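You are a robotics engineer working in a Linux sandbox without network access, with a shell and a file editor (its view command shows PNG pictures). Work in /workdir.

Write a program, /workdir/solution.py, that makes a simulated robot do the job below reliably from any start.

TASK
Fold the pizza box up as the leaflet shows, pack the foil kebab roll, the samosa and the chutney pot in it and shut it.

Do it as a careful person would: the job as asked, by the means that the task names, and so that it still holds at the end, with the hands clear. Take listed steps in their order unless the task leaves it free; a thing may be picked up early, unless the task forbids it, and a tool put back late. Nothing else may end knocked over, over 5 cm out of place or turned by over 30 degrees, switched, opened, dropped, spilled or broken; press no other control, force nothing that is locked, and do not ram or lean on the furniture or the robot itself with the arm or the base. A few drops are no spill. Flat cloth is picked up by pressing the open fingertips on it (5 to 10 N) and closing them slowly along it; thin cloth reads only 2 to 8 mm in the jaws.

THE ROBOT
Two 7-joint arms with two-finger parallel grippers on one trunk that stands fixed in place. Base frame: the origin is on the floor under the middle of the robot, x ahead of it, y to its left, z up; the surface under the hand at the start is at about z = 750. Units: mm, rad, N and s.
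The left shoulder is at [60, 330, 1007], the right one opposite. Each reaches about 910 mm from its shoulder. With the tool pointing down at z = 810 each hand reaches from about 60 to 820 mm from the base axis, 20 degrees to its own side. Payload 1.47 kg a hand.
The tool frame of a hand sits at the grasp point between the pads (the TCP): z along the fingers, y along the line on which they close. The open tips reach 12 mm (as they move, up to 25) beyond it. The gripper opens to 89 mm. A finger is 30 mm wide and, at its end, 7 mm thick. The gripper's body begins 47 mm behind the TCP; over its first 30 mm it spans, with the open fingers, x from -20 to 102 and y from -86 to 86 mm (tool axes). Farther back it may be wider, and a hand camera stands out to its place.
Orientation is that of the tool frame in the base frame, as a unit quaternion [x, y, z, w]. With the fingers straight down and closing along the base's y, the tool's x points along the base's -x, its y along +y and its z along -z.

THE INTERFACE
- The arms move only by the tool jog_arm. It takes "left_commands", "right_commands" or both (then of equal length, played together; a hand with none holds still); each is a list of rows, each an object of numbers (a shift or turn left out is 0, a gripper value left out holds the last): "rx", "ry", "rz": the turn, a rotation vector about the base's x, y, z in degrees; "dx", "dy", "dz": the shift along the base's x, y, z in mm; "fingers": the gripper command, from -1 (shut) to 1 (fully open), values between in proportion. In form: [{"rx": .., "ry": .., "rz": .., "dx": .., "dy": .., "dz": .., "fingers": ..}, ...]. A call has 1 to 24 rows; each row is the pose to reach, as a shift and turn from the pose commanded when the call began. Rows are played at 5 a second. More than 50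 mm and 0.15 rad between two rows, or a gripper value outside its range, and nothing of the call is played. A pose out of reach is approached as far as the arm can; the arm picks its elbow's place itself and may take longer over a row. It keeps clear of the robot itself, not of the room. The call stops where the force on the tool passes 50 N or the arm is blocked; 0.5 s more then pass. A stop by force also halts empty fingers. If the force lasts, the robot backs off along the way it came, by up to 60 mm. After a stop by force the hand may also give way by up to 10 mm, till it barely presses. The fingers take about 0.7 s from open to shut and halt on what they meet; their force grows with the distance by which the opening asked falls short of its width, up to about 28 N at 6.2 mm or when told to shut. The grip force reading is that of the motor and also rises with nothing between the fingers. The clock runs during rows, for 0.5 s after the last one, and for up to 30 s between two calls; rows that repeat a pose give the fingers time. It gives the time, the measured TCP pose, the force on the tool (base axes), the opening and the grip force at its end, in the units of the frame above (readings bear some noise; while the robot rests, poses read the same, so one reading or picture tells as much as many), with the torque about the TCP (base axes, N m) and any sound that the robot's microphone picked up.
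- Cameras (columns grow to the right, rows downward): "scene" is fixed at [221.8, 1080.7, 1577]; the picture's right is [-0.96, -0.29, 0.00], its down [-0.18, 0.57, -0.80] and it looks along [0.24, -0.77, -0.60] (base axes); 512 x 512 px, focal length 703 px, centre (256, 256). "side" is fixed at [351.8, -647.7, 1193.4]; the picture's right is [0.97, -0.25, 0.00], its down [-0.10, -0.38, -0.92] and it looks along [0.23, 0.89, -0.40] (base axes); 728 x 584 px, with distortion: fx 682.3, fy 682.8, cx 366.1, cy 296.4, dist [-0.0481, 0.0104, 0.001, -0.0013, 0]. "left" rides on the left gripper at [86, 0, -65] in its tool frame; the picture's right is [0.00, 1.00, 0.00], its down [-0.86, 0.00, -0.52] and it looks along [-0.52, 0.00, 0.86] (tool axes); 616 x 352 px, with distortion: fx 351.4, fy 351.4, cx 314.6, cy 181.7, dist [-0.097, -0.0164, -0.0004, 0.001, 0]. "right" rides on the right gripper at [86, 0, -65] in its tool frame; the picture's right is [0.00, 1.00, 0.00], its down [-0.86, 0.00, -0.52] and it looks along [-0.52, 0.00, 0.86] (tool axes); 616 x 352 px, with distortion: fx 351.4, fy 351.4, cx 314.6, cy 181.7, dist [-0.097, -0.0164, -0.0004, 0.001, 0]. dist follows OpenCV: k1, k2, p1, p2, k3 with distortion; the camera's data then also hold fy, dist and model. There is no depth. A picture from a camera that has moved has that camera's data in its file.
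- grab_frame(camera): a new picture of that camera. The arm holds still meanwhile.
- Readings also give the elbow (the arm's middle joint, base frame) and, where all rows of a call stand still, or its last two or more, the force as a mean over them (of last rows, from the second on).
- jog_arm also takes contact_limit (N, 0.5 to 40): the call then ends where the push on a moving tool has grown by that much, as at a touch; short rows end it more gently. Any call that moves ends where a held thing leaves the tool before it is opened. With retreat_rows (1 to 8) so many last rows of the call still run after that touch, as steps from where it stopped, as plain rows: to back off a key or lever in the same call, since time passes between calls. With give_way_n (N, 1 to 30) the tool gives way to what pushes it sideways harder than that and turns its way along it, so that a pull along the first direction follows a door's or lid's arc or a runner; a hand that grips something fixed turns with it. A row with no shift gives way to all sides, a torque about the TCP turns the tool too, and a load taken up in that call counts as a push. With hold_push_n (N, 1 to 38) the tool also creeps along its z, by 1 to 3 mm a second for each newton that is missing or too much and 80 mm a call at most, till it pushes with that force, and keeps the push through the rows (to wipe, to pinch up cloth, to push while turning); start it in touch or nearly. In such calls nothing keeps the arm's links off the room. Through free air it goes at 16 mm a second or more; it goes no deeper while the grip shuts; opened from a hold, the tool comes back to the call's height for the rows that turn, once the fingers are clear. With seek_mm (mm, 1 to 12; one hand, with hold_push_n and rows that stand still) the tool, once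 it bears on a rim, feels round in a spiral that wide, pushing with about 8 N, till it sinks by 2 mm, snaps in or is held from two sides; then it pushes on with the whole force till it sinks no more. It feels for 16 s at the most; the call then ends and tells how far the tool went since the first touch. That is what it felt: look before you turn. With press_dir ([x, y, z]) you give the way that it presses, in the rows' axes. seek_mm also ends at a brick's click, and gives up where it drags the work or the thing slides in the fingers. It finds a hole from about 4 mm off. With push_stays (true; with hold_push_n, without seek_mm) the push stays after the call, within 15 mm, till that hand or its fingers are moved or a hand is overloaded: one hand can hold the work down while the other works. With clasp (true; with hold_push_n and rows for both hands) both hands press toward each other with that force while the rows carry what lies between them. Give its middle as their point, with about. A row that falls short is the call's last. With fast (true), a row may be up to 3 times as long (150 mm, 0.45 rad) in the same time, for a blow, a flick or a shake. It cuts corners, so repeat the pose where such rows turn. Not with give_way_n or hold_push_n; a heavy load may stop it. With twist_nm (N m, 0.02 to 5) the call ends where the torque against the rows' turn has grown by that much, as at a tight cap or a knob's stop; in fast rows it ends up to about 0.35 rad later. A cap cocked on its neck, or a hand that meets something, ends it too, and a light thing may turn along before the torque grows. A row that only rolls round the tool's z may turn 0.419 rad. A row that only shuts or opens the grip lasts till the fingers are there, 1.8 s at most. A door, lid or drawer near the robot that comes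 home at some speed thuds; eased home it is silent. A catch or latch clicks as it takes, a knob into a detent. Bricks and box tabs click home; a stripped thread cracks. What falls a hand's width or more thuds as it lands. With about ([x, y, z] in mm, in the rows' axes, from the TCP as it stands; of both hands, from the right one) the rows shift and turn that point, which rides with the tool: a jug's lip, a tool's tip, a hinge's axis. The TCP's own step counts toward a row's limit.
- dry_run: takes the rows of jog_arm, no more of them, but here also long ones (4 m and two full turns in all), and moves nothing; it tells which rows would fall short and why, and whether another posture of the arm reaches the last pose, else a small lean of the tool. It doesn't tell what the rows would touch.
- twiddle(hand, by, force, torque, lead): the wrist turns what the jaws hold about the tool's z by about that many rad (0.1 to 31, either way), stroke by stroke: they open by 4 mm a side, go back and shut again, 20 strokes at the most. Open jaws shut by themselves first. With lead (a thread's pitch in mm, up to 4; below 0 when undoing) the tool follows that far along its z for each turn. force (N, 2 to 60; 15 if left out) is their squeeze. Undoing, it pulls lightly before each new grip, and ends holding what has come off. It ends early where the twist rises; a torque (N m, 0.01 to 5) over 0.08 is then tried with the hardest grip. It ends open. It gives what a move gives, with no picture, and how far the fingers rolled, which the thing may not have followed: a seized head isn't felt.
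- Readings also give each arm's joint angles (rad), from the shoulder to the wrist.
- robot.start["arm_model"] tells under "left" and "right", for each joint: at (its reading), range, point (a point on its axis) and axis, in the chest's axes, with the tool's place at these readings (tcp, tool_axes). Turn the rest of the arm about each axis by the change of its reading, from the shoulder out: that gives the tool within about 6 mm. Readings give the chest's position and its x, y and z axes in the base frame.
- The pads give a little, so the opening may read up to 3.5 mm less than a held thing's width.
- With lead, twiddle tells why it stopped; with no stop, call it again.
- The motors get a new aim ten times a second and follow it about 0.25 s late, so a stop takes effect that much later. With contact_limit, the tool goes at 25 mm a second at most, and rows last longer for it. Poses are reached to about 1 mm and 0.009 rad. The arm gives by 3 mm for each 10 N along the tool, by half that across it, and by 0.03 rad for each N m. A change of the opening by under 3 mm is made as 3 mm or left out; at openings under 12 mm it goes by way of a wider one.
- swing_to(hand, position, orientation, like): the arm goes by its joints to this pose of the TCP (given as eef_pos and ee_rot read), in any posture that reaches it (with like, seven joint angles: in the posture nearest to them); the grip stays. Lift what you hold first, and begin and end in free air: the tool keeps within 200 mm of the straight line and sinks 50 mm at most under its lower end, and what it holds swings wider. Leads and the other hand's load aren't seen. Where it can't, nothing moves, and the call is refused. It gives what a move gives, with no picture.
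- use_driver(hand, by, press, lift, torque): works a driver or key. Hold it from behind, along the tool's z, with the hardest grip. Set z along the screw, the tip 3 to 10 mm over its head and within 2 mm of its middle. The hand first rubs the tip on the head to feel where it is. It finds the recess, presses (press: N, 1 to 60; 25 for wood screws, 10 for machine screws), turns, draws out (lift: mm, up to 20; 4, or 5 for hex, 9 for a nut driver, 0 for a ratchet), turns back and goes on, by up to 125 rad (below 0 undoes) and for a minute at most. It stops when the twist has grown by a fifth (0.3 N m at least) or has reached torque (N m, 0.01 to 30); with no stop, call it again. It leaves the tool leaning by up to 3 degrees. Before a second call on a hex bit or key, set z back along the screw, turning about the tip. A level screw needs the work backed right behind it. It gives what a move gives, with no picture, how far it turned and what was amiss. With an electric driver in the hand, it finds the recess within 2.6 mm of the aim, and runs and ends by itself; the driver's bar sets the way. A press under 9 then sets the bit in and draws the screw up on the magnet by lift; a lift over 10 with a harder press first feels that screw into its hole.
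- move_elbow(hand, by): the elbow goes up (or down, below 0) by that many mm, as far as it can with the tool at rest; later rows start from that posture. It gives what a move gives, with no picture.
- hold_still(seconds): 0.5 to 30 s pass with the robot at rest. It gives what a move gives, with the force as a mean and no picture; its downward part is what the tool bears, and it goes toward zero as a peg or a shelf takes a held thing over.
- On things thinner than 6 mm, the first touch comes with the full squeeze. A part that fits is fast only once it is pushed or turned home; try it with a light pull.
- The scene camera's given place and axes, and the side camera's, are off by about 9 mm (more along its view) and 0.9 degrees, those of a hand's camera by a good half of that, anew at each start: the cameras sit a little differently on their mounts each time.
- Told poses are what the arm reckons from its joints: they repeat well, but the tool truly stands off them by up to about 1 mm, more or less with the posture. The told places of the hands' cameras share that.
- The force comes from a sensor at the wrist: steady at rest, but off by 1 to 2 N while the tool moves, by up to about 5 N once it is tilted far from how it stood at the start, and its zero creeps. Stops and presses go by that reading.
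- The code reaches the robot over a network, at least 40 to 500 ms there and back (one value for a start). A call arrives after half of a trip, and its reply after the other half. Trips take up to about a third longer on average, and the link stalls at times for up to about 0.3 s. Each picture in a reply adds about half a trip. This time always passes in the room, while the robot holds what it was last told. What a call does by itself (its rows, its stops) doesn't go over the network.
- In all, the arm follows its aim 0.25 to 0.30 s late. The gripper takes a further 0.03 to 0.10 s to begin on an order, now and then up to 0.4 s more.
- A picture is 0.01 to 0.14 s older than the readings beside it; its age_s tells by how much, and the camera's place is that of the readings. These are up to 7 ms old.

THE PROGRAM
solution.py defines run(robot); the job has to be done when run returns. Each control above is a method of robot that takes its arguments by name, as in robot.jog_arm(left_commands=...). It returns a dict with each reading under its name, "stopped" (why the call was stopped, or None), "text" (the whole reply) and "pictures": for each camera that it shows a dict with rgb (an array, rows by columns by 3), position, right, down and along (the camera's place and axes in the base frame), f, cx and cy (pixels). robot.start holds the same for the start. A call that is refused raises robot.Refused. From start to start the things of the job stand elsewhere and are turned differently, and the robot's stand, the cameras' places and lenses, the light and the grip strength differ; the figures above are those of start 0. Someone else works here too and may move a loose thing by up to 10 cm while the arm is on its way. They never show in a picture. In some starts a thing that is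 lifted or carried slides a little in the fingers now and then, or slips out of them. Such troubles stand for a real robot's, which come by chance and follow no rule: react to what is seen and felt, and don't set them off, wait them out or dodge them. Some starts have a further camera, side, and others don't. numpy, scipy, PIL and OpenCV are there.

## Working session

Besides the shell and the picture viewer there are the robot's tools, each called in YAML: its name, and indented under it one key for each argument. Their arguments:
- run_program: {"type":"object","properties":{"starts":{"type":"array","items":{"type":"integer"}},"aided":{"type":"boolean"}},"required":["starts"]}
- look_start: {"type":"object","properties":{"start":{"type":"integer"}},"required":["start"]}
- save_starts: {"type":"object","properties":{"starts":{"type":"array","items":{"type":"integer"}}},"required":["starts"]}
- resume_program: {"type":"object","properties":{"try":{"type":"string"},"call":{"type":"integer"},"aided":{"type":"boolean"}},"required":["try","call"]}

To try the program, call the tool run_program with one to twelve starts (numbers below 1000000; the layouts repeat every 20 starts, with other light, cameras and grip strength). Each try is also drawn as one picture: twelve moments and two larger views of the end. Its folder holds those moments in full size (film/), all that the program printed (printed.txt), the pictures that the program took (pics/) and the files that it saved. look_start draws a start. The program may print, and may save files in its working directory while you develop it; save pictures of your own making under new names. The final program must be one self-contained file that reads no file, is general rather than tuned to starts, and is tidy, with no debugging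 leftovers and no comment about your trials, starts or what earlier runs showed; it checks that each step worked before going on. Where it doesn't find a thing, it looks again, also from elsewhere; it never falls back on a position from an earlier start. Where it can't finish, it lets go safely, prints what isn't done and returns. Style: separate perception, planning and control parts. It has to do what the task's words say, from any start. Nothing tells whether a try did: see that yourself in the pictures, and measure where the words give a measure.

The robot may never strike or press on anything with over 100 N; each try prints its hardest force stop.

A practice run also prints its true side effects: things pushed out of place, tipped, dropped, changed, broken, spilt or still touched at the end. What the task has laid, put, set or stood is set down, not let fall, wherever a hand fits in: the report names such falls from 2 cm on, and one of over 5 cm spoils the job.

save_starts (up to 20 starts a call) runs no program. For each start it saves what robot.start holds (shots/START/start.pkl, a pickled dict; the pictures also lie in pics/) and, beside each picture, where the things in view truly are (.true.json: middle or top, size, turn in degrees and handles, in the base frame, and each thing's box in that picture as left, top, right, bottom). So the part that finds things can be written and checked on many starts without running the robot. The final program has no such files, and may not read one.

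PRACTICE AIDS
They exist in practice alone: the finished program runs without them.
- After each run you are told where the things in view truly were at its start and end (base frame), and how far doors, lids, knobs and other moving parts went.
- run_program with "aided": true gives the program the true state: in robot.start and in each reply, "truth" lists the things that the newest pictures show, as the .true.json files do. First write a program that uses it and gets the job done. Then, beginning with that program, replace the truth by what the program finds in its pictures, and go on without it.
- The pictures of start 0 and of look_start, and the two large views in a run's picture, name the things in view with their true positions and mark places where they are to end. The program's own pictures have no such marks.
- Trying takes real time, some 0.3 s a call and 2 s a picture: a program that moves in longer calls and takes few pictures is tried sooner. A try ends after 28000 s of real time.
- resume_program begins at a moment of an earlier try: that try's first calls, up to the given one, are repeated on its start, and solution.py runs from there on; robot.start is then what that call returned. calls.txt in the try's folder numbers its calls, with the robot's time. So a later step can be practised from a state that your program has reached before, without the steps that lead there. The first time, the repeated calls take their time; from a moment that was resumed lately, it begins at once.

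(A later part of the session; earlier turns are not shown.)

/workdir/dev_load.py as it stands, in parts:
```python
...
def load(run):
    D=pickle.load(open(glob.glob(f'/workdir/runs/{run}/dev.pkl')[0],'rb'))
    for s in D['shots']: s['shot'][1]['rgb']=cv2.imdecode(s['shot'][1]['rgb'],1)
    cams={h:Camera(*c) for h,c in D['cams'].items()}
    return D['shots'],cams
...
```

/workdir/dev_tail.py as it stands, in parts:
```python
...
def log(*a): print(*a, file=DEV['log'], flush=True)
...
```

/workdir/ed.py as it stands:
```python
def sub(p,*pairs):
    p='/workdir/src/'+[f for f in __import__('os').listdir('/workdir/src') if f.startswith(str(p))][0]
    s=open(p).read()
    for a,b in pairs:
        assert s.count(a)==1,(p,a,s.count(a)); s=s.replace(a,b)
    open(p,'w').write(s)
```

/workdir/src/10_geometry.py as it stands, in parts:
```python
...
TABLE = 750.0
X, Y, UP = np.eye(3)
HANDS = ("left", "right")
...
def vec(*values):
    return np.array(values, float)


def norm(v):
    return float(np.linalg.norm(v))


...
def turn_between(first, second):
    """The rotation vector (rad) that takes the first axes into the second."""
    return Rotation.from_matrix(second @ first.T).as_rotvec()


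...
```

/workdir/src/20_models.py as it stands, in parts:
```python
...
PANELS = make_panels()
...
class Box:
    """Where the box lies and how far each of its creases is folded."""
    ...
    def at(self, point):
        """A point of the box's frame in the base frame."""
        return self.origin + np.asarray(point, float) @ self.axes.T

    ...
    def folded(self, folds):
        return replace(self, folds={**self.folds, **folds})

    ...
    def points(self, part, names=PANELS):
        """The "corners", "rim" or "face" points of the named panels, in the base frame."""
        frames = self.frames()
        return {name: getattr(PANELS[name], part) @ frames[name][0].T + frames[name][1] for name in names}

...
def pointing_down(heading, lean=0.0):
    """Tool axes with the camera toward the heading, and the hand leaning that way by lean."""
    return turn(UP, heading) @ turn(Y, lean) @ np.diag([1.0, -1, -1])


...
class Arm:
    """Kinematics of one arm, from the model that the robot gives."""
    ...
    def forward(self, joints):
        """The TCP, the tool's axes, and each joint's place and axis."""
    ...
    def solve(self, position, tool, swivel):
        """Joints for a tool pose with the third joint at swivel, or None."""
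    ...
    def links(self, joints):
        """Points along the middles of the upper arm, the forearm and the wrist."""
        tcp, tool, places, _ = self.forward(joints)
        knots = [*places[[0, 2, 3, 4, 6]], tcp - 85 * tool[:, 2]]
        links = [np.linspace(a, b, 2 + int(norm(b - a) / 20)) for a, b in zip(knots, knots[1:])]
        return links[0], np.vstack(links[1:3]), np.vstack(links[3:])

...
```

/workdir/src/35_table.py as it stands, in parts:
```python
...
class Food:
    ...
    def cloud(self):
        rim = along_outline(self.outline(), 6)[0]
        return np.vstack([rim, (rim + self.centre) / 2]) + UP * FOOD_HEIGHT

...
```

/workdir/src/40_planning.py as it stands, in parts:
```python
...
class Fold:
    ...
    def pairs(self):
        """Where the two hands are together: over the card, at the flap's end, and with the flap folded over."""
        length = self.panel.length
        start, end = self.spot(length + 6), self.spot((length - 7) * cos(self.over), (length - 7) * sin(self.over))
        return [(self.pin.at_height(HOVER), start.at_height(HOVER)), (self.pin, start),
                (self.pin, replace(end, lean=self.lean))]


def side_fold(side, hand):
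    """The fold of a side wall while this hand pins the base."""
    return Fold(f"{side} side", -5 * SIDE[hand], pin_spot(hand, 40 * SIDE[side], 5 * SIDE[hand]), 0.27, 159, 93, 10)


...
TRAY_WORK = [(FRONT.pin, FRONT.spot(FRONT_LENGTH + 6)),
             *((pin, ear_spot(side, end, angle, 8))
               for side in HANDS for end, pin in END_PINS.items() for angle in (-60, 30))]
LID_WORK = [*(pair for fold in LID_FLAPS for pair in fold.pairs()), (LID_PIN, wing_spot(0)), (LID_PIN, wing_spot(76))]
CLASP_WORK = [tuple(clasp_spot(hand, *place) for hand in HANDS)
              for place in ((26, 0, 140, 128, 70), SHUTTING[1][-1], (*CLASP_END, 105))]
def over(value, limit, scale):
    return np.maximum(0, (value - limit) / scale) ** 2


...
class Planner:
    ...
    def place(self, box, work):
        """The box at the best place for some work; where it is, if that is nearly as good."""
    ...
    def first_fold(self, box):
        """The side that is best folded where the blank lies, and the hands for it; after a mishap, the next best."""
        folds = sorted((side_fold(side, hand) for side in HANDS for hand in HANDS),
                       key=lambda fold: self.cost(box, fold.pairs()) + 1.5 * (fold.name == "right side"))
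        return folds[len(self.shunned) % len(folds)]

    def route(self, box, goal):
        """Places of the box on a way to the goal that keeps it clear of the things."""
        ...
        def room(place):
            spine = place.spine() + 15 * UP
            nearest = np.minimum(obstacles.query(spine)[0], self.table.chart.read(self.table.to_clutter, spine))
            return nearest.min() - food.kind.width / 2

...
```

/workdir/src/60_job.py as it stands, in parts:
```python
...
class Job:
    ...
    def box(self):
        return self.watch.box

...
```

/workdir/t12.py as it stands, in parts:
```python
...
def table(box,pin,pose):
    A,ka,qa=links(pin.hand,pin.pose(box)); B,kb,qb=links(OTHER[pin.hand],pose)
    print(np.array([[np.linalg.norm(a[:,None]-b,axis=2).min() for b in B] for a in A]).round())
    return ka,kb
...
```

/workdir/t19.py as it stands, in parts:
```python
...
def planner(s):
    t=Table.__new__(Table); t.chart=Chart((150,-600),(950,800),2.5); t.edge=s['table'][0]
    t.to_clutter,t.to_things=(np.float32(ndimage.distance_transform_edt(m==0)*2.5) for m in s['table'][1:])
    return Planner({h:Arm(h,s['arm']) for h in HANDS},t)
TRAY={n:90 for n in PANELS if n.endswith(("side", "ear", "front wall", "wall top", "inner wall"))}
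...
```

run_program:
  starts: [1]
  aided: true

```text
start 1: the program ran to its end; ended at 102 s after 141 calls; force stops 0; side effects: none; picture: runs/087_start1/film.png
truly, at the start (base frame, mm): pizza box middle [376.0, 47.0, 751.0], turned 10.0 degrees; foil kebab roll middle [610.0, -5.0, 764.0], turned -96.0 degrees; pizza box inside top [376.0, 48.0, 753.0], turned 10.0 degrees; samosa middle [550.0, 303.0, 764.0], turned 11.0 degrees; chutney pot middle [626.0, -111.0, 764.0], turned -73.0 degrees; pizza box right lid wing middle [438.0, 307.0, 751.0], turned to 0.0 degrees (shut 90.0, open 0.0); pizza box right back ear middle [470.0, 189.0, 751.0], turned to 0.0 degrees (shut 90.0, open 0.0); pizza box wall top middle [403.0, -104.0, 751.0], turned to -0.0 degrees (shut 90.0, open 0.0); pizza box front wall middle [398.0, -74.0, 751.0], turned to -0.0 degrees (shut 90.0, open 0.0); pizza box inner wall middle [409.0, -133.0, 751.0], turned to -0.0 degrees (shut 90.0, open 0.0); pizza box lid middle [332.0, 284.0, 751.0], turned to 0.0 degrees (shut 90.0, open 0.0); pizza box right front ear middle [514.0, -53.0, 751.0], turned to -0.0 degrees (shut 90.0, open 0.0); tumbler middle [580.0, 445.0, 796.0], turned -90.0 degrees; pizza box back wall middle [354.0, 168.0, 751.0], turned to 0.0 degrees (shut 90.0, open 0.0); pizza box right side middle [492.0, 68.0, 751.0], turned to 0.0 degrees (shut 90.0, open 0.0); peach saucer middle [495.0, -245.0, 761.0], turned -90.0 degrees
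truly, at the end (base frame, mm): pizza box middle [376.0, 47.0, 751.0], turned 10.0 degrees; foil kebab roll middle [610.0, -5.0, 764.0], turned -96.0 degrees; pizza box inside top [376.0, 48.0, 753.0], turned 10.0 degrees; samosa middle [550.0, 303.0, 764.0], turned 11.0 degrees; chutney pot middle [626.0, -111.0, 764.0], turned -73.0 degrees; jug lid middle [532.0, -452.0, 970.0], turned 28.0 degrees; holder cap middle [304.0, -234.0, 764.0], turned -49.0 degrees; toothpick holder middle [329.0, -211.0, 764.0], turned -46.0 degrees; pizza box lid middle [332.0, 284.0, 751.0], turned to 0.0 degrees (shut 90.0, open 0.0); curry plate middle [346.0, -367.0, 764.0], turned -50.0 degrees; pizza box lid flap middle [312.0, 396.0, 751.0], turned to 0.0 degrees (shut 90.0, open 0.0); pizza box right lid wing middle [438.0, 307.0, 751.0], turned to 0.0 degrees (shut 90.0, open 0.0); pizza box left lid wing middle [226.0, 268.0, 751.0], turned to 0.0 degrees (shut 90.0, open 0.0); water jug middle [510.0, -464.0, 859.0], turned 28.0 degrees; peach saucer middle [495.0, -245.0, 761.0], turned -90.0 degrees; pizza box inner wall middle [409.0, -133.0, 751.0], turned to -0.0 degrees (shut 90.0, open 0.0)
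truly, parts that move: pizza box right lid wing turns from 90 (shut) to 0 (open) degrees: 0 at the start, 0 to 0 on the way, 0 at the end; pizza box right back ear turns from 90 (shut) to 0 (open) degrees: 0 at the start, 0 to 0 on the way, 0 at the end; pizza box wall top turns from 90 (shut) to 0 (open) degrees: -0 at the start, -0 to -0 on the way, -0 at the end; pizza box front wall turns from 90 (shut) to 0 (open) degrees: -0 at the start, -0 to -0 on the way, -0 at the end; pizza box inner wall turns from 90 (shut) to 0 (open) degrees: -0 at the start, -0 to -0 on the way, -0 at the end; pizza box lid turns from 90 (shut) to 0 (open) degrees: 0 at the start, 0 to 0 on the way, 0 at the end; pizza box right front ear turns from 90 (shut) to 0 (open) degrees: -0 at the start, -0 to -0 on the way, -0 at the end; pizza box back wall turns from 90 (shut) to 0 (open) degrees: 0 at the start, 0 to 0 on the way, 0 at the end
```

```bash
cd /workdir && grep -E "MAP|NOSWING|TXT" runs/087_start1/log.txt | cut -c1-260
```

```text
TXT every row is in reach
MAP left 180 60 z774: x-  z810: x-  z850: x-  z944: x-  [0.26, 0.03, 0.36, 2.12, -0.01, 1.0, -2.51]
MAP left 180 130 z774: x-  z810: x-  z850: x-  z944: x-  [0.19, -0.09, 0.28, 2.25, 0.03, 0.98, -2.68]
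MAP left 180 200 z774: x-  z810: x-  z850: x-  z944: x-  [0.76, -0.2, -0.41, 2.35, -0.1, 0.98, -2.74]
MAP left 180 260 z774: x300 body z810: x290 body z850: x240 body z944: x240 body [-1.22, -0.8, 1.19, 2.34, 0.78, 1.27, 2.7]
MAP left 180 330 z774: x310 body z810: x290 body z850: x240 body z944: x220 body [-0.96, -0.42, 0.89, 2.41, 0.38, 1.04, 2.83]
MAP left 180 400 z774: x250 body z810: x230 joint z850: x200 joint z944: x-  [-1.12, -0.37, 0.88, 2.39, 0.34, 1.02, 2.69]
TXT every row is in reach
MAP left 195 60 z774: x-  z810: x-  z850: x-  z944: x-  [-0.13, 0.04, 0.76, 2.12, -0.03, 1.0, -2.24]
MAP left 195 130 z774: x-  z810: x-  z850: x-  z944: x-  [-0.2, -0.11, 0.66, 2.25, 0.09, 0.98, -2.47]
MAP left 195 200 z774: x200 body z810: x-  z850: x-  z944: x-  [-0.24, -0.21, 0.54, 2.34, 0.13, 0.99, -2.66]
MAP left 195 260 z774: x210 joint z810: x-  z850: x-  z944: x-  [0.2, -0.23, -0.02, 2.4, -0.0, 0.98, -2.7]
MAP left 195 330 z774: x230 joint z810: x220 body z850: x230 body z944: x220 body [-0.27, -0.26, 0.26, 2.42, 0.08, 0.98, -2.95]
MAP left 195 400 z774: x300 body z810: x280 body z850: x220 body z944: x200 body [-1.59, -0.82, 1.19, 2.34, 0.79, 1.28, 2.58]
TXT every row is in reach
MAP right 180 60 z774: x-  z810: x-  z850: x-  z944: x-  [0.23, 0.34, 0.64, 1.79, -0.23, 1.08, -2.19]
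MAP right 180 0 z774: x-  z810: x-  z850: x-  z944: x-  [0.1, 0.18, 0.64, 1.98, -0.12, 1.02, -2.34]
MAP right 180 -70 z774: x-  z810: x-  z850: x-  z944: x-  [0.0, 0.01, 0.6, 2.14, -0.01, 0.99, -2.53]
MAP right 180 -140 z774: x-  z810: x-  z850: x-  z944: x-  [0.46, -0.1, 0.0, 2.26, 0.0, 0.98, -2.68]
MAP right 180 -210 z774: x-  z810: x-  z850: x-  z944: x-  [0.7, -0.21, -0.38, 2.36, -0.09, 0.98, -2.76]
TXT every row is in reach
MAP right 195 60 z774: x-  z810: x-  z850: x-  z944: x-  [0.27, 0.33, 0.6, 1.79, -0.2, 1.08, -2.47]
MAP right 195 0 z774: x-  z810: x-  z850: x-  z944: x-  [0.15, 0.18, 0.59, 1.97, -0.11, 1.03, -2.61]
MAP right 195 -70 z774: x-  z810: x-  z850: x-  z944: x-  [-0.48, 0.02, 1.09, 2.14, -0.02, 1.0, -2.79]
MAP right 195 -140 z774: x-  z810: x-  z850: x-  z944: x-  [0.83, -0.12, -0.35, 2.27, -0.06, 0.98, -2.9]
MAP right 195 -210 z774: x280 body z810: x270 body z850: x220 body z944: x200 body [-1.03, -0.6, 1.19, 2.32, 0.62, 1.15, 2.69]
TXT every row is in reach
MAP right -90 60 z774: x-  z810: x-  z850: x-  z944: x-  [0.3, 0.33, 0.57, 1.79, -0.2, 1.09, 2.51]
MAP right -90 0 z774: x-  z810: x-  z850: x-  z944: x-  [0.19, 0.17, 0.56, 1.97, -0.11, 1.03, 2.36]
MAP right -90 -70 z774: x-  z810: x-  z850: x-  z944: x-  [0.1, 0.01, 0.5, 2.14, -0.0, 0.99, 2.18]
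MAP right -90 -140 z774: x-  z810: x-  z850: x-  z944: x-  [-0.14, -0.12, 0.58, 2.27, 0.08, 0.98, 1.97]
MAP right -90 -210 z774: x210 body z810: x-  z850: x-  z944: x-  [-0.3, -0.23, 0.58, 2.36, 0.15, 0.98, 1.76]
```

```bash
cd /workdir && cat > t31.py <<'EOF'
from dev_load import *
import re
D=pickle.load(open('runs/078_start51/dev.pkl','rb')); s=pickle.loads(list(D['states'].values())[1])
arms={h:Arm(h,s['arm']) for h in HANDS}
print(arms['left'].limits.round(2).tolist()); print(arms['left'].pivots)
def track(arm,j,pos,tool):
    j=j.copy()
    for _ in range(60):
        tcp,now,places,axes=arm.forward(j)
        e=arm.WEIGHTS*np.r_[pos-tcp,turn_between(now,tool)]
        if norm(e)<.5: break
        J=arm.WEIGHTS[:,None]*np.vstack([np.cross(axes,tcp-places).T,axes.T])
        c=J.T@np.linalg.solve(J@J.T+100*np.eye(6),e); j+=c*min(1,.05/np.abs(c).max())
    return j
for l in open('runs/087_start1/log.txt'):
    if not l.startswith('MAP'): continue
    _,h,hd,y=l.split()[:4]; hd=float(hd); y=float(y); arm=arms[h]
    j0=np.array(eval(l[l.index('['):]))
    out=[]
    for z,x,why in re.findall(r'z(\d+): x(\S+) (body|joint)?',l):
        z=float(z); xe=200 if x=='-' else float(x); j=j0.copy()
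        for xx in np.arange(430,xe-1,-10): j=track(arm,j,vec(xx,y,z),pointing_down(hd))
        up,fore,wr=arm.links(j); tcp,tool=arm.forward(j)[:2]
        col=np.linspace(arm.shoulder-260*UP,arm.shoulder,14)
        cam=(tcp+tool@vec(92,0,-76))[None]
        out.append(f"{why or 'ok':5} f{cdist(fore,col).min():.0f} w{cdist(wr,col).min():.0f} c{cdist(cam,col).min():.0f} j2={j[1]:.1f} j4={j[3]:.1f}")
    print(h[0],hd,y,' | '.join(out))
EOF
python3 t31.py; grep -n -B3 -A3 "robot's body" runs/075_start48/log.txt | cut -c1-330 | head -30
```

```text
[[-3.05, 3.05], [-2.02, 2.06], [-3.05, 3.05], [-0.05, 3.16], [-3.05, 3.05], [-1.66, 3.11], [-3.05, 3.05]]
[[  60.1  330.  1006.9]
 [  60.1  330.  1006.9]
 [ -33.1  510.3 1218.2]
 [  11.4  502.2 1244.8]
 [ 328.1  358.5 1294.1]
 [ 328.1  358.5 1294.1]
 [ 393.8  319.8 1197.3]]
l 180.0 60.0 ok    f193 w229 c274 j2=-0.1 j4=2.8 | ok    f198 w235 c274 j2=-0.3 j4=2.8 | ok    f207 w248 c274 j2=-0.4 j4=2.8 | ok    f239 w296 c274 j2=-0.6 j4=2.6
l 180.0 130.0 ok    f146 w172 c205 j2=-0.3 j4=3.0 | ok    f152 w179 c206 j2=-0.5 j4=3.0 | ok    f165 w194 c206 j2=-0.7 j4=3.0 | ok    f210 w245 c206 j2=-0.9 j4=2.8
l 180.0 200.0 ok    f95 w117 c139 j2=-0.6 j4=3.2 | ok    f103 w126 c139 j2=-0.8 j4=3.2 | ok    f123 w146 c139 j2=-1.0 j4=3.1 | ok    f183 w192 c139 j2=-1.1 j4=2.9
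l 180.0 260.0 body  f173 w204 c164 j2=-0.8 j4=2.9 | body  f168 w198 c155 j2=-1.0 j4=2.9 | body  f144 w168 c112 j2=-1.3 j4=3.0 | body  f198 w194 c113 j2=-1.4 j4=2.8
l 180.0 330.0 body  f158 w186 c158 j2=-0.4 j4=3.0 | body  f147 w174 c138 j2=-0.7 j4=3.0 | body  f123 w146 c88 j2=-1.2 j4=3.1 | body  f177 w162 c69 j2=-1.4 j4=2.9
l 180.0 400.0 body  f115 w139 c120 j2=-0.6 j4=3.1 | joint f105 w127 c105 j2=-1.0 j4=3.2 | joint f103 w123 c85 j2=-1.4 j4=3.2 | ok    f173 w158 c86 j2=-1.3 j4=2.9
l 195.0 60.0 ok    f195 w231 c298 j2=-0.2 j4=2.8 | ok    f201 w240 c298 j2=-0.4 j4=2.8 | ok    f210 w253 c298 j2=-0.5 j4=2.8 | ok    f242 w300 c298 j2=-0.8 j4=2.6
l 195.0 130.0 ok    f151 w178 c229 j2=-0.4 j4=3.0 | ok    f157 w185 c229 j2=-0.6 j4=3.0 | ok    f170 w200 c229 j2=-0.8 j4=2.9 | ok    f214 w245 c230 j2=-1.0 j4=2.7
l 195.0 200.0 body  f103 w125 c162 j2=-0.7 j4=3.2 | ok    f111 w134 c162 j2=-0.9 j4=3.2 | ok    f129 w154 c162 j2=-1.1 j4=3.1 | ok    f188 w192 c162 j2=-1.2 j4=2.9
l 195.0 260.0 joint f67 w91 c112 j2=-0.8 j4=3.3 | ok    f72 w95 c107 j2=-1.2 j4=3.3 | ok    f99 w119 c107 j2=-1.3 j4=3.2 | ok    f171 w158 c108 j2=-1.3 j4=2.9
l 195.0 330.0 joint f73 w96 c85 j2=-0.8 j4=3.3 | body  f76 w99 c75 j2=-1.2 j4=3.3 | body  f108 w130 c85 j2=-1.2 j4=3.2 | body  f172 w161 c76 j2=-1.3 j4=2.9
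l 195.0 400.0 body  f173 w204 c158 j2=-0.8 j4=2.9 | body  f159 w187 c139 j2=-1.0 j4=3.0 | body  f126 w147 c85 j2=-1.4 j4=3.1 | body  f178 w158 c70 j2=-1.4 j4=2.9
r 180.0 60.0 ok    f265 w341 c393 j2=0.3 j4=2.4 | ok    f265 w343 c393 j2=0.1 j4=2.4 | ok    f269 w350 c393 j2=-0.0 j4=2.4 | ok    f284 w386 c393 j2=-0.2 j4=2.3
r 180.0 0.0 ok    f231 w283 c333 j2=0.1 j4=2.7 | ok    f234 w287 c333 j2=-0.1 j4=2.6 | ok    f241 w298 c333 j2=-0.3 j4=2.6 | ok    f265 w341 c334 j2=-0.5 j4=2.4
r 180.0 -70.0 ok    f187 w222 c264 j2=-0.2 j4=2.9 | ok    f193 w230 c264 j2=-0.4 j4=2.8 | ok    f203 w243 c264 j2=-0.5 j4=2.8 | ok    f237 w291 c265 j2=-0.7 j4=2.6
r 180.0 -140.0 ok    f136 w161 c196 j2=-0.4 j4=3.1 | ok    f143 w168 c196 j2=-0.6 j4=3.0 | ok    f156 w184 c196 j2=-0.7 j4=3.0 | ok    f204 w237 c196 j2=-0.9 j4=2.8
r 180.0 -210.0 ok    f88 w110 c129 j2=-0.7 j4=3.2 | ok    f98 w120 c129 j2=-0.9 j4=3.2 | ok    f118 w141 c129 j2=-1.1 j4=3.1 | ok    f180 w186 c130 j2=-1.1 j4=2.9
r 195.0 60.0 ok    f265 w341 c370 j2=0.2 j4=2.4 | ok    f265 w342 c370 j2=0.1 j4=2.4 | ok    f269 w350 c370 j2=-0.0 j4=2.4 | ok    f284 w386 c370 j2=-0.2 j4=2.3
r 195.0 0.0 ok    f231 w283 c310 j2=0.1 j4=2.7 | ok    f234 w287 c310 j2=-0.1 j4=2.6 | ok    f241 w298 c310 j2=-0.2 j4=2.6 | ok    f264 w340 c311 j2=-0.5 j4=2.4
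r 195.0 -70.0 ok    f192 w228 c242 j2=-0.3 j4=2.8 | ok    f198 w236 c242 j2=-0.5 j4=2.8 | ok    f208 w249 c242 j2=-0.7 j4=2.8 | ok    f241 w296 c242 j2=-0.9 j4=2.6
r 195.0 -140.0 ok    f136 w161 c174 j2=-0.4 j4=3.1 | ok    f142 w168 c174 j2=-0.5 j4=3.0 | ok    f155 w183 c174 j2=-0.7 j4=3.0 | ok    f204 w237 c174 j2=-0.9 j4=2.8
r 195.0 -210.0 body  f169 w199 c163 j2=-0.6 j4=2.9 | body  f166 w195 c155 j2=-0.9 j4=3.0 | body  f147 w172 c120 j2=-1.3 j4=3.0 | body  f195 w186 c110 j2=-1.5 j4=2.8
r -90.0 60.0 ok    f265 w341 c329 j2=0.2 j4=2.4 | ok    f265 w342 c329 j2=0.1 j4=2.4 | ok    f269 w350 c329 j2=-0.0 j4=2.4 | ok    f284 w386 c329 j2=-0.2 j4=2.3
r -90.0 0.0 ok    f231 w283 c276 j2=0.1 j4=2.7 | ok    f234 w287 c276 j2=-0.1 j4=2.6 | ok    f241 w298 c276 j2=-0.2 j4=2.6 | ok    f264 w340 c276 j2=-0.5 j4=2.4
r -90.0 -70.0 ok    f187 w222 c219 j2=-0.2 j4=2.9 | ok    f192 w229 c219 j2=-0.3 j4=2.8 | ok    f202 w242 c219 j2=-0.5 j4=2.8 | ok    f236 w290 c219 j2=-0.7 j4=2.6
r -90.0 -140.0 ok    f143 w169 c171 j2=-0.4 j4=3.0 | ok    f149 w176 c171 j2=-0.6 j4=3.0 | ok    f163 w192 c171 j2=-0.8 j4=3.0 | ok    f209 w237 c171 j2=-1.0 j4=2.8
r -90.0 -210.0 body  f104 w127 c153 j2=-0.7 j4=3.2 | ok    f105 w128 c143 j2=-1.0 j4=3.2 | ok    f125 w148 c143 j2=-1.1 j4=3.1 | ok    f186 w186 c143 j2=-1.3 j4=2.9
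432-FIT 42 q=0.90 err 0.5 0.2 0.4 rlw=50/48.0 lf=99/99.2
433-  # 411 736.5 jog_ l [305.5 206.1 869.7] F[0.2 0.3 0.3] g0.0/18.4 (r F[10.6 -0.5 30.9]) [[460.0, -52.0, 752.0] 0.0 ls=90 rs=90 lfe=90 rfe=90 lbe=86 rbe=88 fw=90 wt=94 iw=85 lf=99 rlw=48]
434-  # 412 739.9 jog_ l [304.5 207.  811.6] F[ 0.2  0.  -0.1] g0.0/18.2 (r F[10.1 -0.7 31.4]) [[460.0, -52.0, 752.0] 0.0 ls=90 rs=90 lfe=90 rfe=90 lbe=86 rbe=88 fw=90 wt=94 iw=86 lf=99 rlw=48]
435:  # 413 741.8 jog_ l [304.1 206.1 807.1] F[0.1 0.  0. ] g0.0/18.0 (r F[10.3 -0.5 31.1]) [[460.0, -52.0, 752.0] 0.0 ls=90 rs=90 lfe=90 rfe=90 lbe=86 rbe=88 fw=90 wt=94 iw=86 lf=99 rlw=48] left hand out of reach, approached as far as the arm can: row 4 (row 4: the arm would meet the robot's body; short by 5.0 mm and 0.0 rad)
436-SETBACK the left hand fell short of its aim line [2049, 1746, 1368, 1168, 1159, 1156, 1124] ['logged', 'fold_flap', 'lower', 'lower', 'move', 'move_both', 'play']
437:  # 414 742.7 jog_ l [304.3 206.7 813.4] F[ 0.2  0.1 -0.2] g0.0/17.9 (r F[10.3 -0.6 31.1]) [[460.0, -52.0, 752.0] 0.0 ls=90 rs=90 lfe=90 rfe=90 lbe=86 rbe=88 fw=90 wt=94 iw=86 lf=99 rlw=48] left hand out of reach, approached as far as the arm can: row 1 (row 1: the arm would meet the robot's body; short by 26.0 mm and 0.0 ra
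438-  # 415 744.9 jog_ r [468.9 196.7 793.8] F[ 0.3  0.2 -0.2] g0.0/18.1 [[460.0, -52.0, 752.0] 0.0 ls=90 rs=90 lfe=90 rfe=90 lbe=86 rbe=88 fw=90 wt=94 iw=86 lf=99 rlw=48]
439-  # 416 746.4 jog_ r [468.5 196.4 939.1] F[ 0.8 -0.2 -0.4] g0.0/18.2 [[460.0, -52.0, 752.0] 0.0 ls=90 rs=90 lfe=90 rfe=90 lbe=86 rbe=88 fw=90 wt=94 iw=86 lf=99 rlw=48]
440-  # 417 748.3 jog_ l [304.  207.  940.3] F[ 0.4 -0.1  0. ] g0.0/17.7 [[460.0, -52.0, 752.0] 0.0 ls=90 rs=90 lfe=90 rfe=90 lbe=86 rbe=88 fw=90 wt=94 iw=86 lf=99 rlw=48]
--
465-FIT 50 q=0.91 err -0.2 -0.3 0.4 rlw=50/48.0 lf=98/99.2
466-  # 444 801.7 jog_ l [303.6 207.1 869.7] F[0.4 0.4 0.2] g0.0/17.8 (r F[ 9.9 -0.5 30.9]) [[460.0, -52.0, 752.0] 0.0 ls=90 rs=90 lfe=90 rfe=90 lbe=86 rbe=88 fw=90 wt=94 iw=86 lf=99 rlw=48]
467-  # 445 805.1 jog_ l [304.5 206.7 812.1] F[ 0.   0.1 -0.1] g0.0/18.1 (r F[ 9.5 -0.6 31.3]) [[460.0, -52.0, 752.0] 0.0 ls=90 rs=90 lfe=90 rfe=90 lbe=86 rbe=88 fw=90 wt=94 iw=86 lf=99 rlw=48]
468:  # 446 806.4 jog_ l [305.  206.3 810.3] F[0.4 0.1 0.1] g0.0/18.5 (r F[ 9.7 -0.2 30.8]) [[460.0, -52.0, 752.0] 0.0 ls=90 rs=90 lfe=90 rfe=90 lbe=86 rbe=88 fw=90 wt=94 iw=86 lf=99 rlw=48] left hand out of reach, approached as far as the arm can: row 3 (row 3: the arm would meet the robot's body; short by 5.0 mm and 0.0 rad)
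469-SETBACK the left hand fell short of its aim line [2049, 1746, 1368, 1168, 1159, 1156, 1124] ['logged', 'fold_flap', 'lower', 'lower', 'move', 'move_both', 'play']
470-  # 447 808.0 jog_ l [304.2 207.3 939.6] F[0.2 0.  0.1] g0.0/18.1 (r F[ 9.7 -0.5 31. ]) [[460.0, -52.0, 752.0] 0.0 ls=90 rs=90 lfe=90 rfe=90 lbe=86 rbe=88 fw=90 wt=94 iw=86 lf=99 rlw=48]
471-  # 448 810.1 jog_ r [469.5 194.2 793.3] F[ 0.3  0.  -0.2] g0.0/17.9 [[460.0, -52.0, 752.0] 0.0 ls=90 rs=90 lfe=90 rfe=90 lbe=86 rbe=88 fw=90 wt=94 iw=86 lf=99 rlw=48]
--
497-FIT 58 q=0.92 err -0.1 -0.3 0.5 rlw=49/48.0 lf=98/99.2
498-  # 476 865.2 jog_ l [303.5 206.9 870.2] F[-0.1  0.6 -0.1] g0.0/18.2 (r F[10.  -0.8 31.1]) [[460.0, -52.0, 752.0] 0.0 ls=90 rs=90 lfe=90 rfe=90 lbe=86 rbe=88 fw=90 wt=94 iw=86 lf=99 rlw=48]
499-  # 477 868.5 jog_ l [303.6 205.8 812.4] F[0.5 0.2 0.3] g0.0/18.1 (r F[ 9.9 -0.3 31.1]) [[460.0, -52.0, 752.0] 0.0 ls=90 rs=90 lfe=90 rfe=90 lbe=86 rbe=88 fw=90 wt=94 iw=86 lf=99 rlw=48]
500:  # 478 870.5 jog_ l [303.7 206.  807.2] F[0.2 0.  0.1] g0.0/18.0 (r F[ 9.8 -0.3 31. ]) [[460.0, -52.0, 752.0] 0.0 ls=90 rs=90 lfe=90 rfe=90 lbe=86 rbe=88 fw=90 wt=94 iw=86 lf=99 rlw=48] left hand out of reach, approached as far as the arm can: row 4 (row 4: the arm would meet the robot's body; short by 5.0 mm and 0.0 rad)
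501-SETBACK the left hand fell short of its aim line [2049, 1746, 1368, 1168, 1159, 1156, 1124] ['logged', 'fold_flap', 'lower', 'lower', 'move', 'move_both', 'play']
502-FAILED fold the lid's left wing up [[460.0, -52.0, 752.0] 0.0 ls=90 rs=90 lfe=90 rfe=90 lbe=86 rbe=88 fw=90 wt=94 iw=86 lf=99 rlw=48]
503:  # 479 871.4 jog_ l [303.4 206.2 813.9] F[0.3 0.2 0.1] g0.0/17.3 (r F[ 9.8 -0.4 31.2]) [[460.0, -52.0, 752.0] 0.0 ls=90 rs=90 lfe=90 rfe=90 lbe=86 rbe=88 fw=90 wt=94 iw=86 lf=99 rlw=48] left hand out of reach, approached as far as the arm can: row 1 (row 1: the arm would meet the robot's body; short by 26.0 mm and 0.0 rad)
504-  # 480 873.6 jog_ r [468.4 194.4 793.1] F[ 0.4  0.4 -0.2] g0.0/17.7 [[460.0, -52.0, 752.0] 0.0 ls=90 rs=90 lfe=90 rfe=90 lbe=86 rbe=88 fw=90 wt=94 iw=86 lf=99 rlw=48]
505-  # 481 875.1 jog_ r [468.2 194.6 939.7] F[ 0.9  0.  -0.5] g0.0/18.1 [[460.0, -52.0, 752.0] 0.0 ls=90 rs=90 lfe=90 rfe=90 lbe=86 rbe=88 fw=90 wt=94 iw=86 lf=99 rlw=48]
506-  # 482 876.9 jog_ l [303.8 206.5 940.7] F[0.3 0.1 0.1] g0.0/17.9 [[460.0, -52.0, 752.0] 0.0 ls=90 rs=90 lfe=90 rfe=90 lbe=86 rbe=88 fw=90 wt=94 iw=86 lf=99 rlw=48]
```

```bash
cd /workdir && cat >> t31.py <<'EOF'
print()
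arm=arms['left']
for pos,hd in (((304,207,944),180),((304,207,774),180),((304,260,944),180),((304,260,774),180),((330,330,944),190),((330,330,774),190)):
    print(pos,hd)
    for sw in arm.SWIVELS:
        j=arm.solve(vec(*pos),pointing_down(hd),sw)
        if j is not None:
            k=j.copy()
            for z in np.arange(pos[2],773,-10): k=track(arm,k,vec(*pos[:2],z),pointing_down(hd))
            print('  ',sw,j.round(2).tolist(),round(arm.room(j),2),'->',k.round(2).tolist())
EOF
sed -i 's/j2={j\[1\]:.1f} j4={j\[3\]:.1f}/j4={j[3]:.2f} j5={j[4]:.2f}/; s/ f{cdist(fore,col).min():.0f} w{cdist(wr,col).min():.0f} c{cdist(cam,col).min():.0f}//' t31.py; python3 t31.py | grep -vE "^r .*ok.*ok.*ok.*ok" | tail -n +9
```

```text
l 180.0 60.0 ok    j4=2.84 j5=0.17 | ok    j4=2.82 j5=0.28 | ok    j4=2.77 j5=0.32 | ok    j4=2.61 j5=0.32
l 180.0 130.0 ok    j4=3.03 j5=0.38 | ok    j4=3.01 j5=0.39 | ok    j4=2.96 j5=0.38 | ok    j4=2.76 j5=0.33
l 180.0 200.0 ok    j4=3.22 j5=-0.20 | ok    j4=3.19 j5=-0.15 | ok    j4=3.12 j5=-0.11 | ok    j4=2.88 j5=-0.05
l 180.0 260.0 body  j4=2.92 j5=1.18 | body  j4=2.94 j5=1.06 | body  j4=3.04 j5=0.89 | body  j4=2.81 j5=0.66
l 180.0 330.0 body  j4=2.98 j5=0.70 | body  j4=3.02 j5=0.71 | body  j4=3.12 j5=0.60 | body  j4=2.91 j5=0.39
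l 180.0 400.0 body  j4=3.14 j5=0.74 | joint j4=3.18 j5=0.62 | joint j4=3.19 j5=0.44 | ok    j4=2.92 j5=0.28
l 195.0 60.0 ok    j4=2.83 j5=0.34 | ok    j4=2.80 j5=0.49 | ok    j4=2.76 j5=0.53 | ok    j4=2.59 j5=0.51
l 195.0 130.0 ok    j4=3.01 j5=0.63 | ok    j4=2.99 j5=0.64 | ok    j4=2.94 j5=0.60 | ok    j4=2.74 j5=0.50
l 195.0 200.0 body  j4=3.19 j5=0.70 | ok    j4=3.16 j5=0.62 | ok    j4=3.09 j5=0.54 | ok    j4=2.86 j5=0.42
l 195.0 260.0 joint j4=3.31 j5=0.11 | ok    j4=3.30 j5=0.11 | ok    j4=3.20 j5=0.11 | ok    j4=2.93 j5=0.10
l 195.0 330.0 joint j4=3.29 j5=0.27 | body  j4=3.28 j5=0.22 | body  j4=3.17 j5=0.19 | body  j4=2.93 j5=0.12
l 195.0 400.0 body  j4=2.92 j5=1.17 | body  j4=2.98 j5=1.03 | body  j4=3.11 j5=0.77 | body  j4=2.90 j5=0.46
r 195.0 -210.0 body  j4=2.94 j5=1.03 | body  j4=2.95 j5=0.97 | body  j4=3.03 j5=0.86 | body  j4=2.83 j5=0.64
r -90.0 -210.0 body  j4=3.18 j5=0.71 | ok    j4=3.18 j5=0.64 | ok    j4=3.11 j5=0.55 | ok    j4=2.87 j5=0.42

(304, 207, 944) 180
   0.6 [-0.23, -0.84, 0.6, 2.68, 0.46, 1.24, -3.1] -0.05 -> [-0.35, -0.32, 0.97, 2.92, 0.59, 0.48, -3.08]
   0.9 [-0.77, -1.27, 0.9, 2.62, 0.85, 1.61, 2.78] 0.28 -> [-0.79, -1.22, 1.5, 2.82, 1.39, 1.26, 2.69]
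   0.3 [0.13, -0.72, 0.3, 2.69, 0.21, 1.15, -2.87] 0.18 -> [0.09, -0.23, 0.44, 2.94, 0.24, 0.42, -2.84]
   0.0 [0.47, -0.69, 0.0, 2.7, -0.0, 1.13, -2.67] 0.38 -> [0.47, -0.21, -0.0, 2.94, -0.0, 0.41, -2.67]
   -0.4 [0.92, -0.75, -0.4, 2.69, -0.29, 1.17, -2.41] 0.47 -> [0.98, -0.24, -0.6, 2.93, -0.33, 0.43, -2.45]
(304, 207, 774) 180
   0.6 [-0.04, -0.24, 0.6, 2.94, 0.33, 0.43, -2.9] 0.15 -> [-0.04, -0.24, 0.6, 2.94, 0.33, 0.43, -2.9]
   0.9 [-0.29, -0.3, 0.9, 2.92, 0.54, 0.47, -3.05] 0.01 -> [-0.29, -0.3, 0.9, 2.92, 0.54, 0.47, -3.05]
   0.3 [0.21, -0.22, 0.3, 2.94, 0.16, 0.41, -2.78] 0.22 -> [0.21, -0.22, 0.3, 2.94, 0.16, 0.41, -2.78]
   1.2 [-0.54, -0.43, 1.2, 2.89, 0.81, 0.57, 3.05] 0.01 -> [-0.54, -0.43, 1.2, 2.89, 0.81, 0.57, 3.05]
   0.0 [0.47, -0.21, 0.0, 2.94, 0.0, 0.41, -2.67] 0.21 -> [0.47, -0.21, 0.0, 2.94, 0.0, 0.41, -2.67]
   -0.4 [0.81, -0.22, -0.4, 2.94, -0.22, 0.42, -2.53] 0.22 -> [0.81, -0.22, -0.4, 2.94, -0.22, 0.42, -2.53]
(304, 260, 944) 180
   0.6 [-0.44, -0.95, 0.6, 2.72, 0.49, 1.31, 2.94] 0.11 -> [-0.52, -0.43, 1.01, 2.96, 0.75, 0.54, 2.91]
   0.3 [-0.06, -0.81, 0.3, 2.74, 0.23, 1.2, -3.08] -0.03 -> [-0.08, -0.3, 0.45, 3.0, 0.32, 0.43, -3.07]
   0.0 [0.28, -0.78, 0.0, 2.75, -0.0, 1.17, -2.86] 0.19 -> [0.28, -0.28, -0.0, 3.01, -0.0, 0.42, -2.86]
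   -0.4 [0.74, -0.84, -0.4, 2.74, -0.31, 1.22, -2.56] 0.42 -> [0.77, -0.32, -0.62, 2.99, -0.44, 0.45, -2.57]
(304, 260, 774) 180
   0.6 [-0.19, -0.32, 0.6, 3.0, 0.42, 0.45, 3.14] -0.08 -> [-0.19, -0.32, 0.6, 3.0, 0.42, 0.45, 3.14]
   0.9 [-0.43, -0.39, 0.9, 2.98, 0.66, 0.51, 2.98] 0.07 -> [-0.43, -0.39, 0.9, 2.98, 0.66, 0.51, 2.98]
   0.3 [0.04, -0.29, 0.3, 3.01, 0.21, 0.42, -3.0] 0.05 -> [0.04, -0.29, 0.3, 3.01, 0.21, 0.42, -3.0]
   1.2 [-0.67, -0.55, 1.2, 2.94, 0.94, 0.65, 2.78] 0.22 -> [-0.67, -0.55, 1.2, 2.94, 0.94, 0.65, 2.78]
   0.0 [0.28, -0.28, 0.0, 3.01, -0.0, 0.42, -2.86] 0.15 -> [0.28, -0.28, 0.0, 3.01, -0.0, 0.42, -2.86]
   -0.4 [0.59, -0.3, -0.4, 3.0, -0.28, 0.43, -2.68] 0.16 -> [0.59, -0.3, -0.4, 3.0, -0.28, 0.43, -2.68]
(330, 330, 944) 190
   0.6 [-0.7, -0.86, 0.6, 2.68, 0.47, 1.25, 2.88] 0.17 -> [-0.81, -0.34, 0.98, 2.92, 0.62, 0.49, 2.89]
   0.9 [-1.26, -1.31, 0.9, 2.62, 0.86, 1.65, 2.46] 0.54 -> [-1.25, -1.29, 1.5, 2.83, 1.41, 1.33, 2.39]
   0.3 [-0.34, -0.74, 0.3, 2.7, 0.22, 1.16, 3.11] -0.06 -> [-0.37, -0.24, 0.44, 2.95, 0.25, 0.42, 3.14]
   0.0 [0.0, -0.7, 0.0, 2.71, -0.0, 1.14, -2.97] 0.09 -> [0.0, -0.22, -0.0, 2.95, -0.0, 0.41, -2.97]
   -0.4 [0.46, -0.76, -0.4, 2.7, -0.3, 1.18, -2.69] 0.36 -> [0.51, -0.26, -0.6, 2.94, -0.35, 0.43, -2.73]
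(330, 330, 774) 190
   0.6 [-0.5, -0.26, 0.6, 2.95, 0.35, 0.43, 3.08] -0.02 -> [-0.5, -0.26, 0.6, 2.95, 0.35, 0.43, 3.08]
   0.9 [-0.75, -0.31, 0.9, 2.93, 0.56, 0.47, 2.93] 0.12 -> [-0.75, -0.31, 0.9, 2.93, 0.56, 0.47, 2.93]
   0.3 [-0.25, -0.23, 0.3, 2.95, 0.17, 0.41, -3.08] -0.03 -> [-0.25, -0.23, 0.3, 2.95, 0.17, 0.41, -3.08]
   1.2 [-0.99, -0.45, 1.2, 2.9, 0.83, 0.58, 2.74] 0.26 -> [-0.99, -0.45, 1.2, 2.9, 0.83, 0.58, 2.74]
   0.0 [0.0, -0.22, 0.0, 2.95, 0.0, 0.41, -2.97] 0.09 -> [0.0, -0.22, 0.0, 2.95, 0.0, 0.41, -2.97]
   -0.4 [0.34, -0.24, -0.4, 2.95, -0.23, 0.42, -2.81] 0.21 -> [0.34, -0.24, -0.4, 2.95, -0.23, 0.42, -2.81]
```

```bash
cd /workdir && python3 - <<'EOF'
from ed import sub
sub('20',("""        self.limits = np.array(model["range"])
""","""        self.limits = np.array(model["range"])
        self.limits[1, 0] = -1.45       # leaning farther back, a folded arm meets itself
"""),
("""            if joints is None:
                break
            room = self.room(joints)
""","""            if joints is None and swivel == self.SWIVELS[0]:
                break
            room = 0 if joints is None else self.room(joints)
"""))
sub('40',("over(-wrist, -222, 12)","over(-wrist, -210, 20)"),
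("""        rim = np.vstack(list(box.points("rim").values()))[::3]
        rim = rim[rim[:, 2] < TABLE + 60]
        nearest = box.at(PANELS["base"].corners)[:, 0].min() + shifts[:, 0]
        return over(-self.free(rim + shifts[:, None]).min(1), -18, 7) + over(self.table.edge + 12, nearest, 5)
""","""        points = box.cloud()[::3]
        free = self.free(points[points[:, 2] < TABLE + 60] + shifts[:, None]).min(1)
        nearest = box.at(PANELS["base"].corners)[:, 0].min() + shifts[:, 0]
        return over(-free, -18, 7) + over(-free, -6, 1) + over(self.table.edge + 12, nearest, 5)
"""))
EOF
time python3 t19.py
```

```text
071_start40 e348 (503,50,15) 3.5+0.0 ll T (464,132,0) 0.7+0.0 L (480,20,0) 1.8+0.6 C (472,4,12) 0.7+0.0 5s
075_start61 e252 (375,46,10) 2.6+0.0 ll T (392,68,4) 4.6+0.3 L (464,-52,16) 8.2+0.6 C (392,-52,8) 0.5+0.1 6s
071_start42 e350 (496,-21,2) 6.7+0.0 ll T (458,140,0) 0.1+0.0 L (458,-60,0) 0.4+0.5 C (482,36,20) 0.7+0.0 5s
075_start43 e300 (468,149,5) 2.7+0.0 ll T (440,108,0) 1.5+0.0 L (464,-36,0) 2.0+0.7 C (416,-44,8) 0.2+0.0 5s
075_start44 e298 (477,24,10) 2.0+0.0 ll T (414,60,4) 0.7+0.0 L (438,-84,0) 0.9+0.6 C (414,-44,8) 0.2+0.0 5s
071_start45 e400 (582,153,32) 5.6+0.0 ll T (508,132,0) 7.2+0.0 L (524,52,16) 3.4+1.8 C (532,100,20) 1.4+0.0 5s
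075_start46 e348 (527,31,14) 5.1+0.0 ll T (464,124,4) 0.8+0.0 L (480,-20,0) 0.4+0.3 C (472,4,12) 0.7+0.0 5s
075_start47 e348 (553,-64,18) 46.6+0.0 lr T (456,116,0) 0.1+0.0 L (472,-36,0) 0.6+0.4 C (472,4,12) 0.7+0.0 6s
075_start48 e345 (491,-8,-5) 1.9+0.0 ll T (461,148,0) 0.2+0.0 L (461,-52,0) 0.3+0.5 C (469,4,12) 0.6+0.0 6s
075_start69 e400 (552,39,32) 3.7+0.0 lr T (508,100,0) 0.6+0.0 L (516,-12,4) 1.0+0.0 C (532,100,20) 1.4+0.0 5s
075_start50 e400 (530,84,1) 0.2+0.0 ll T (508,100,0) 1.6+0.0 L (516,4,8) 0.5+0.3 C (532,100,20) 1.4+0.0 5s
075_start71 e250 (419,199,11) 1.5+0.0 ll T (414,124,0) 7.5+0.6 L (462,4,0) 8.2+0.5 C (422,4,24) 2.2+0.1 6s
075_start52 e348 (559,15,20) 6.0+0.0 lr T (464,148,0) 0.3+0.0 L (472,-36,0) 0.5+0.4 C (472,4,12) 0.7+0.0 6s
071_start53 e348 (527,47,20) 2.4+0.0 ll T (464,148,0) 0.3+0.0 L (456,-60,0) 0.3+0.6 C (472,4,12) 0.7+0.0 5s
075_start54 e298 (438,-135,19) 3.4+0.0 lr T (406,52,0) 0.2+0.0 L (422,-116,12) 1.1+0.1 C (414,-44,8) 0.2+0.0 5s
071_start55 e350 (507,88,8) 0.9+0.0 ll T (466,116,4) 0.8+0.0 L (474,-28,0) 0.3+0.4 C (482,36,20) 0.7+0.0 5s
075_start76 e302 (477,-36,24) 4.7+0.0 lr T (434,92,4) 0.5+0.0 L (442,-76,0) 0.9+0.7 C (418,-44,8) 0.2+0.0 5s
071_start57 e300 (480,61,13) 12.8+0.0 ll T (416,68,4) 0.7+0.0 L (432,-92,0) 0.8+0.6 C (416,-44,8) 0.2+0.0 5s
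071_start58 e400 (582,-83,23) 10.0+0.0 lr T (508,100,0) 0.5+0.0 L (508,-20,4) 1.0+0.0 C (532,100,20) 1.4+0.0 2s
071_start59 e302 (465,42,25) 3.1+0.0 ll T (426,84,0) 1.3+0.0 L (466,-52,4) 1.9+0.7 C (418,-44,8) 0.2+0.0 2s
real	0m18.521s
user	0m33.811s
sys	0m2.479s
```

```bash
cd /workdir && cat > t32.py <<'EOF'
from t19 import *
import cv2
ims=[]
for d in sys.argv[1:]:
    d='runs/'+d
    D=pickle.load(open(d+'/dev.pkl','rb')); s=pickle.loads(list(D['states'].values())[1])
    P=planner(s); box=Box(*s['box']); f=P.first_fold(box)
    other='left' if f.name=='right side' else 'right'
    w=TRAY_WORK+side_fold(other,other).pairs(); g1=P.place(box.folded({f.name:90}),w)
    g2=P.place(g1.folded(TRAY),LID_WORK)
    g3=P.place(g2.folded({'back wall':26,'flap':100,'left wing':48,'right wing':48}),CLASP_WORK)
    row=[]
    for a,g in ((box.folded({f.name:90}),g1),(g1.folded(TRAY),g2),(g2.folded({'back wall':26,'flap':100,'left wing':48,'right wing':48}),g3)):
        def fr(b):
            p=b.cloud(); return P.free(p[p[:,2]<TABLE+60]).min()
        print(d,round(g.x),round(g.y),g.yaw,'free',round(fr(g),1),'route',[round(fr(b)) for b in P.route(a,g)])
        im=np.dstack([255-np.uint8(s['table'][1])*80-np.uint8(s['table'][2])*120]*3).astype(np.uint8).copy()
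        for b,c in ((a,(0,160,0)),(g,(0,0,255))):
            for pts in b.points('corners').values():
                cv2.polylines(im,[np.int32((pts[:,:2]-(150,-600))/2.5)[:,::-1] if im.shape[0]==320 or im.shape[0]==321 else np.int32((pts[:,:2]-(150,-600))/2.5)],True,c)
        row.append(im)
    ims.append(np.hstack(row))
print(ims[0].shape)
cv2.imwrite('v.png',np.vstack(ims))
EOF
python3 t32.py 075_start71 075_start61 071_start45
```

```text
runs/075_start71 414 124 0.0 free 23.7 route [32, 34, 37, 39, 41, 42, 43, 40, 31, 24]
runs/075_start71 462 4 0.0 free 15.0 route [64, 64, 64, 64, 64, 70, 57, 39, 27, 15]
runs/075_start71 422 4 24.0 free 19.4 route [17, 20, 20, 20, 19, 19, 19, 19, 19, 19]
runs/075_start61 392 68 4.0 free 18.3 route [13, 18, 22, 25, 18, 18, 18, 18, 18, 18]
runs/075_start61 464 -52 16.0 free 14.4 route [20, 24, 29, 35, 43, 38, 33, 28, 24, 14]
runs/075_start61 392 -52 8.0 free 20.9 route [18, 18, 15, 17, 21, 21, 21, 21, 21, 21]
runs/071_start45 508 132 0.0 free 0.0 route [12, 3, 0, 0, 0, 0, 0, 0, 0, 0]
runs/071_start45 524 52 16.0 free 18.0 route [73, 75, 68, 61, 54, 47, 39, 32, 25, 18]
runs/071_start45 532 100 20.0 free 61.5 route [22, 26, 31, 35, 39, 44, 48, 53, 57, 62]
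(320, 1680, 3)
```

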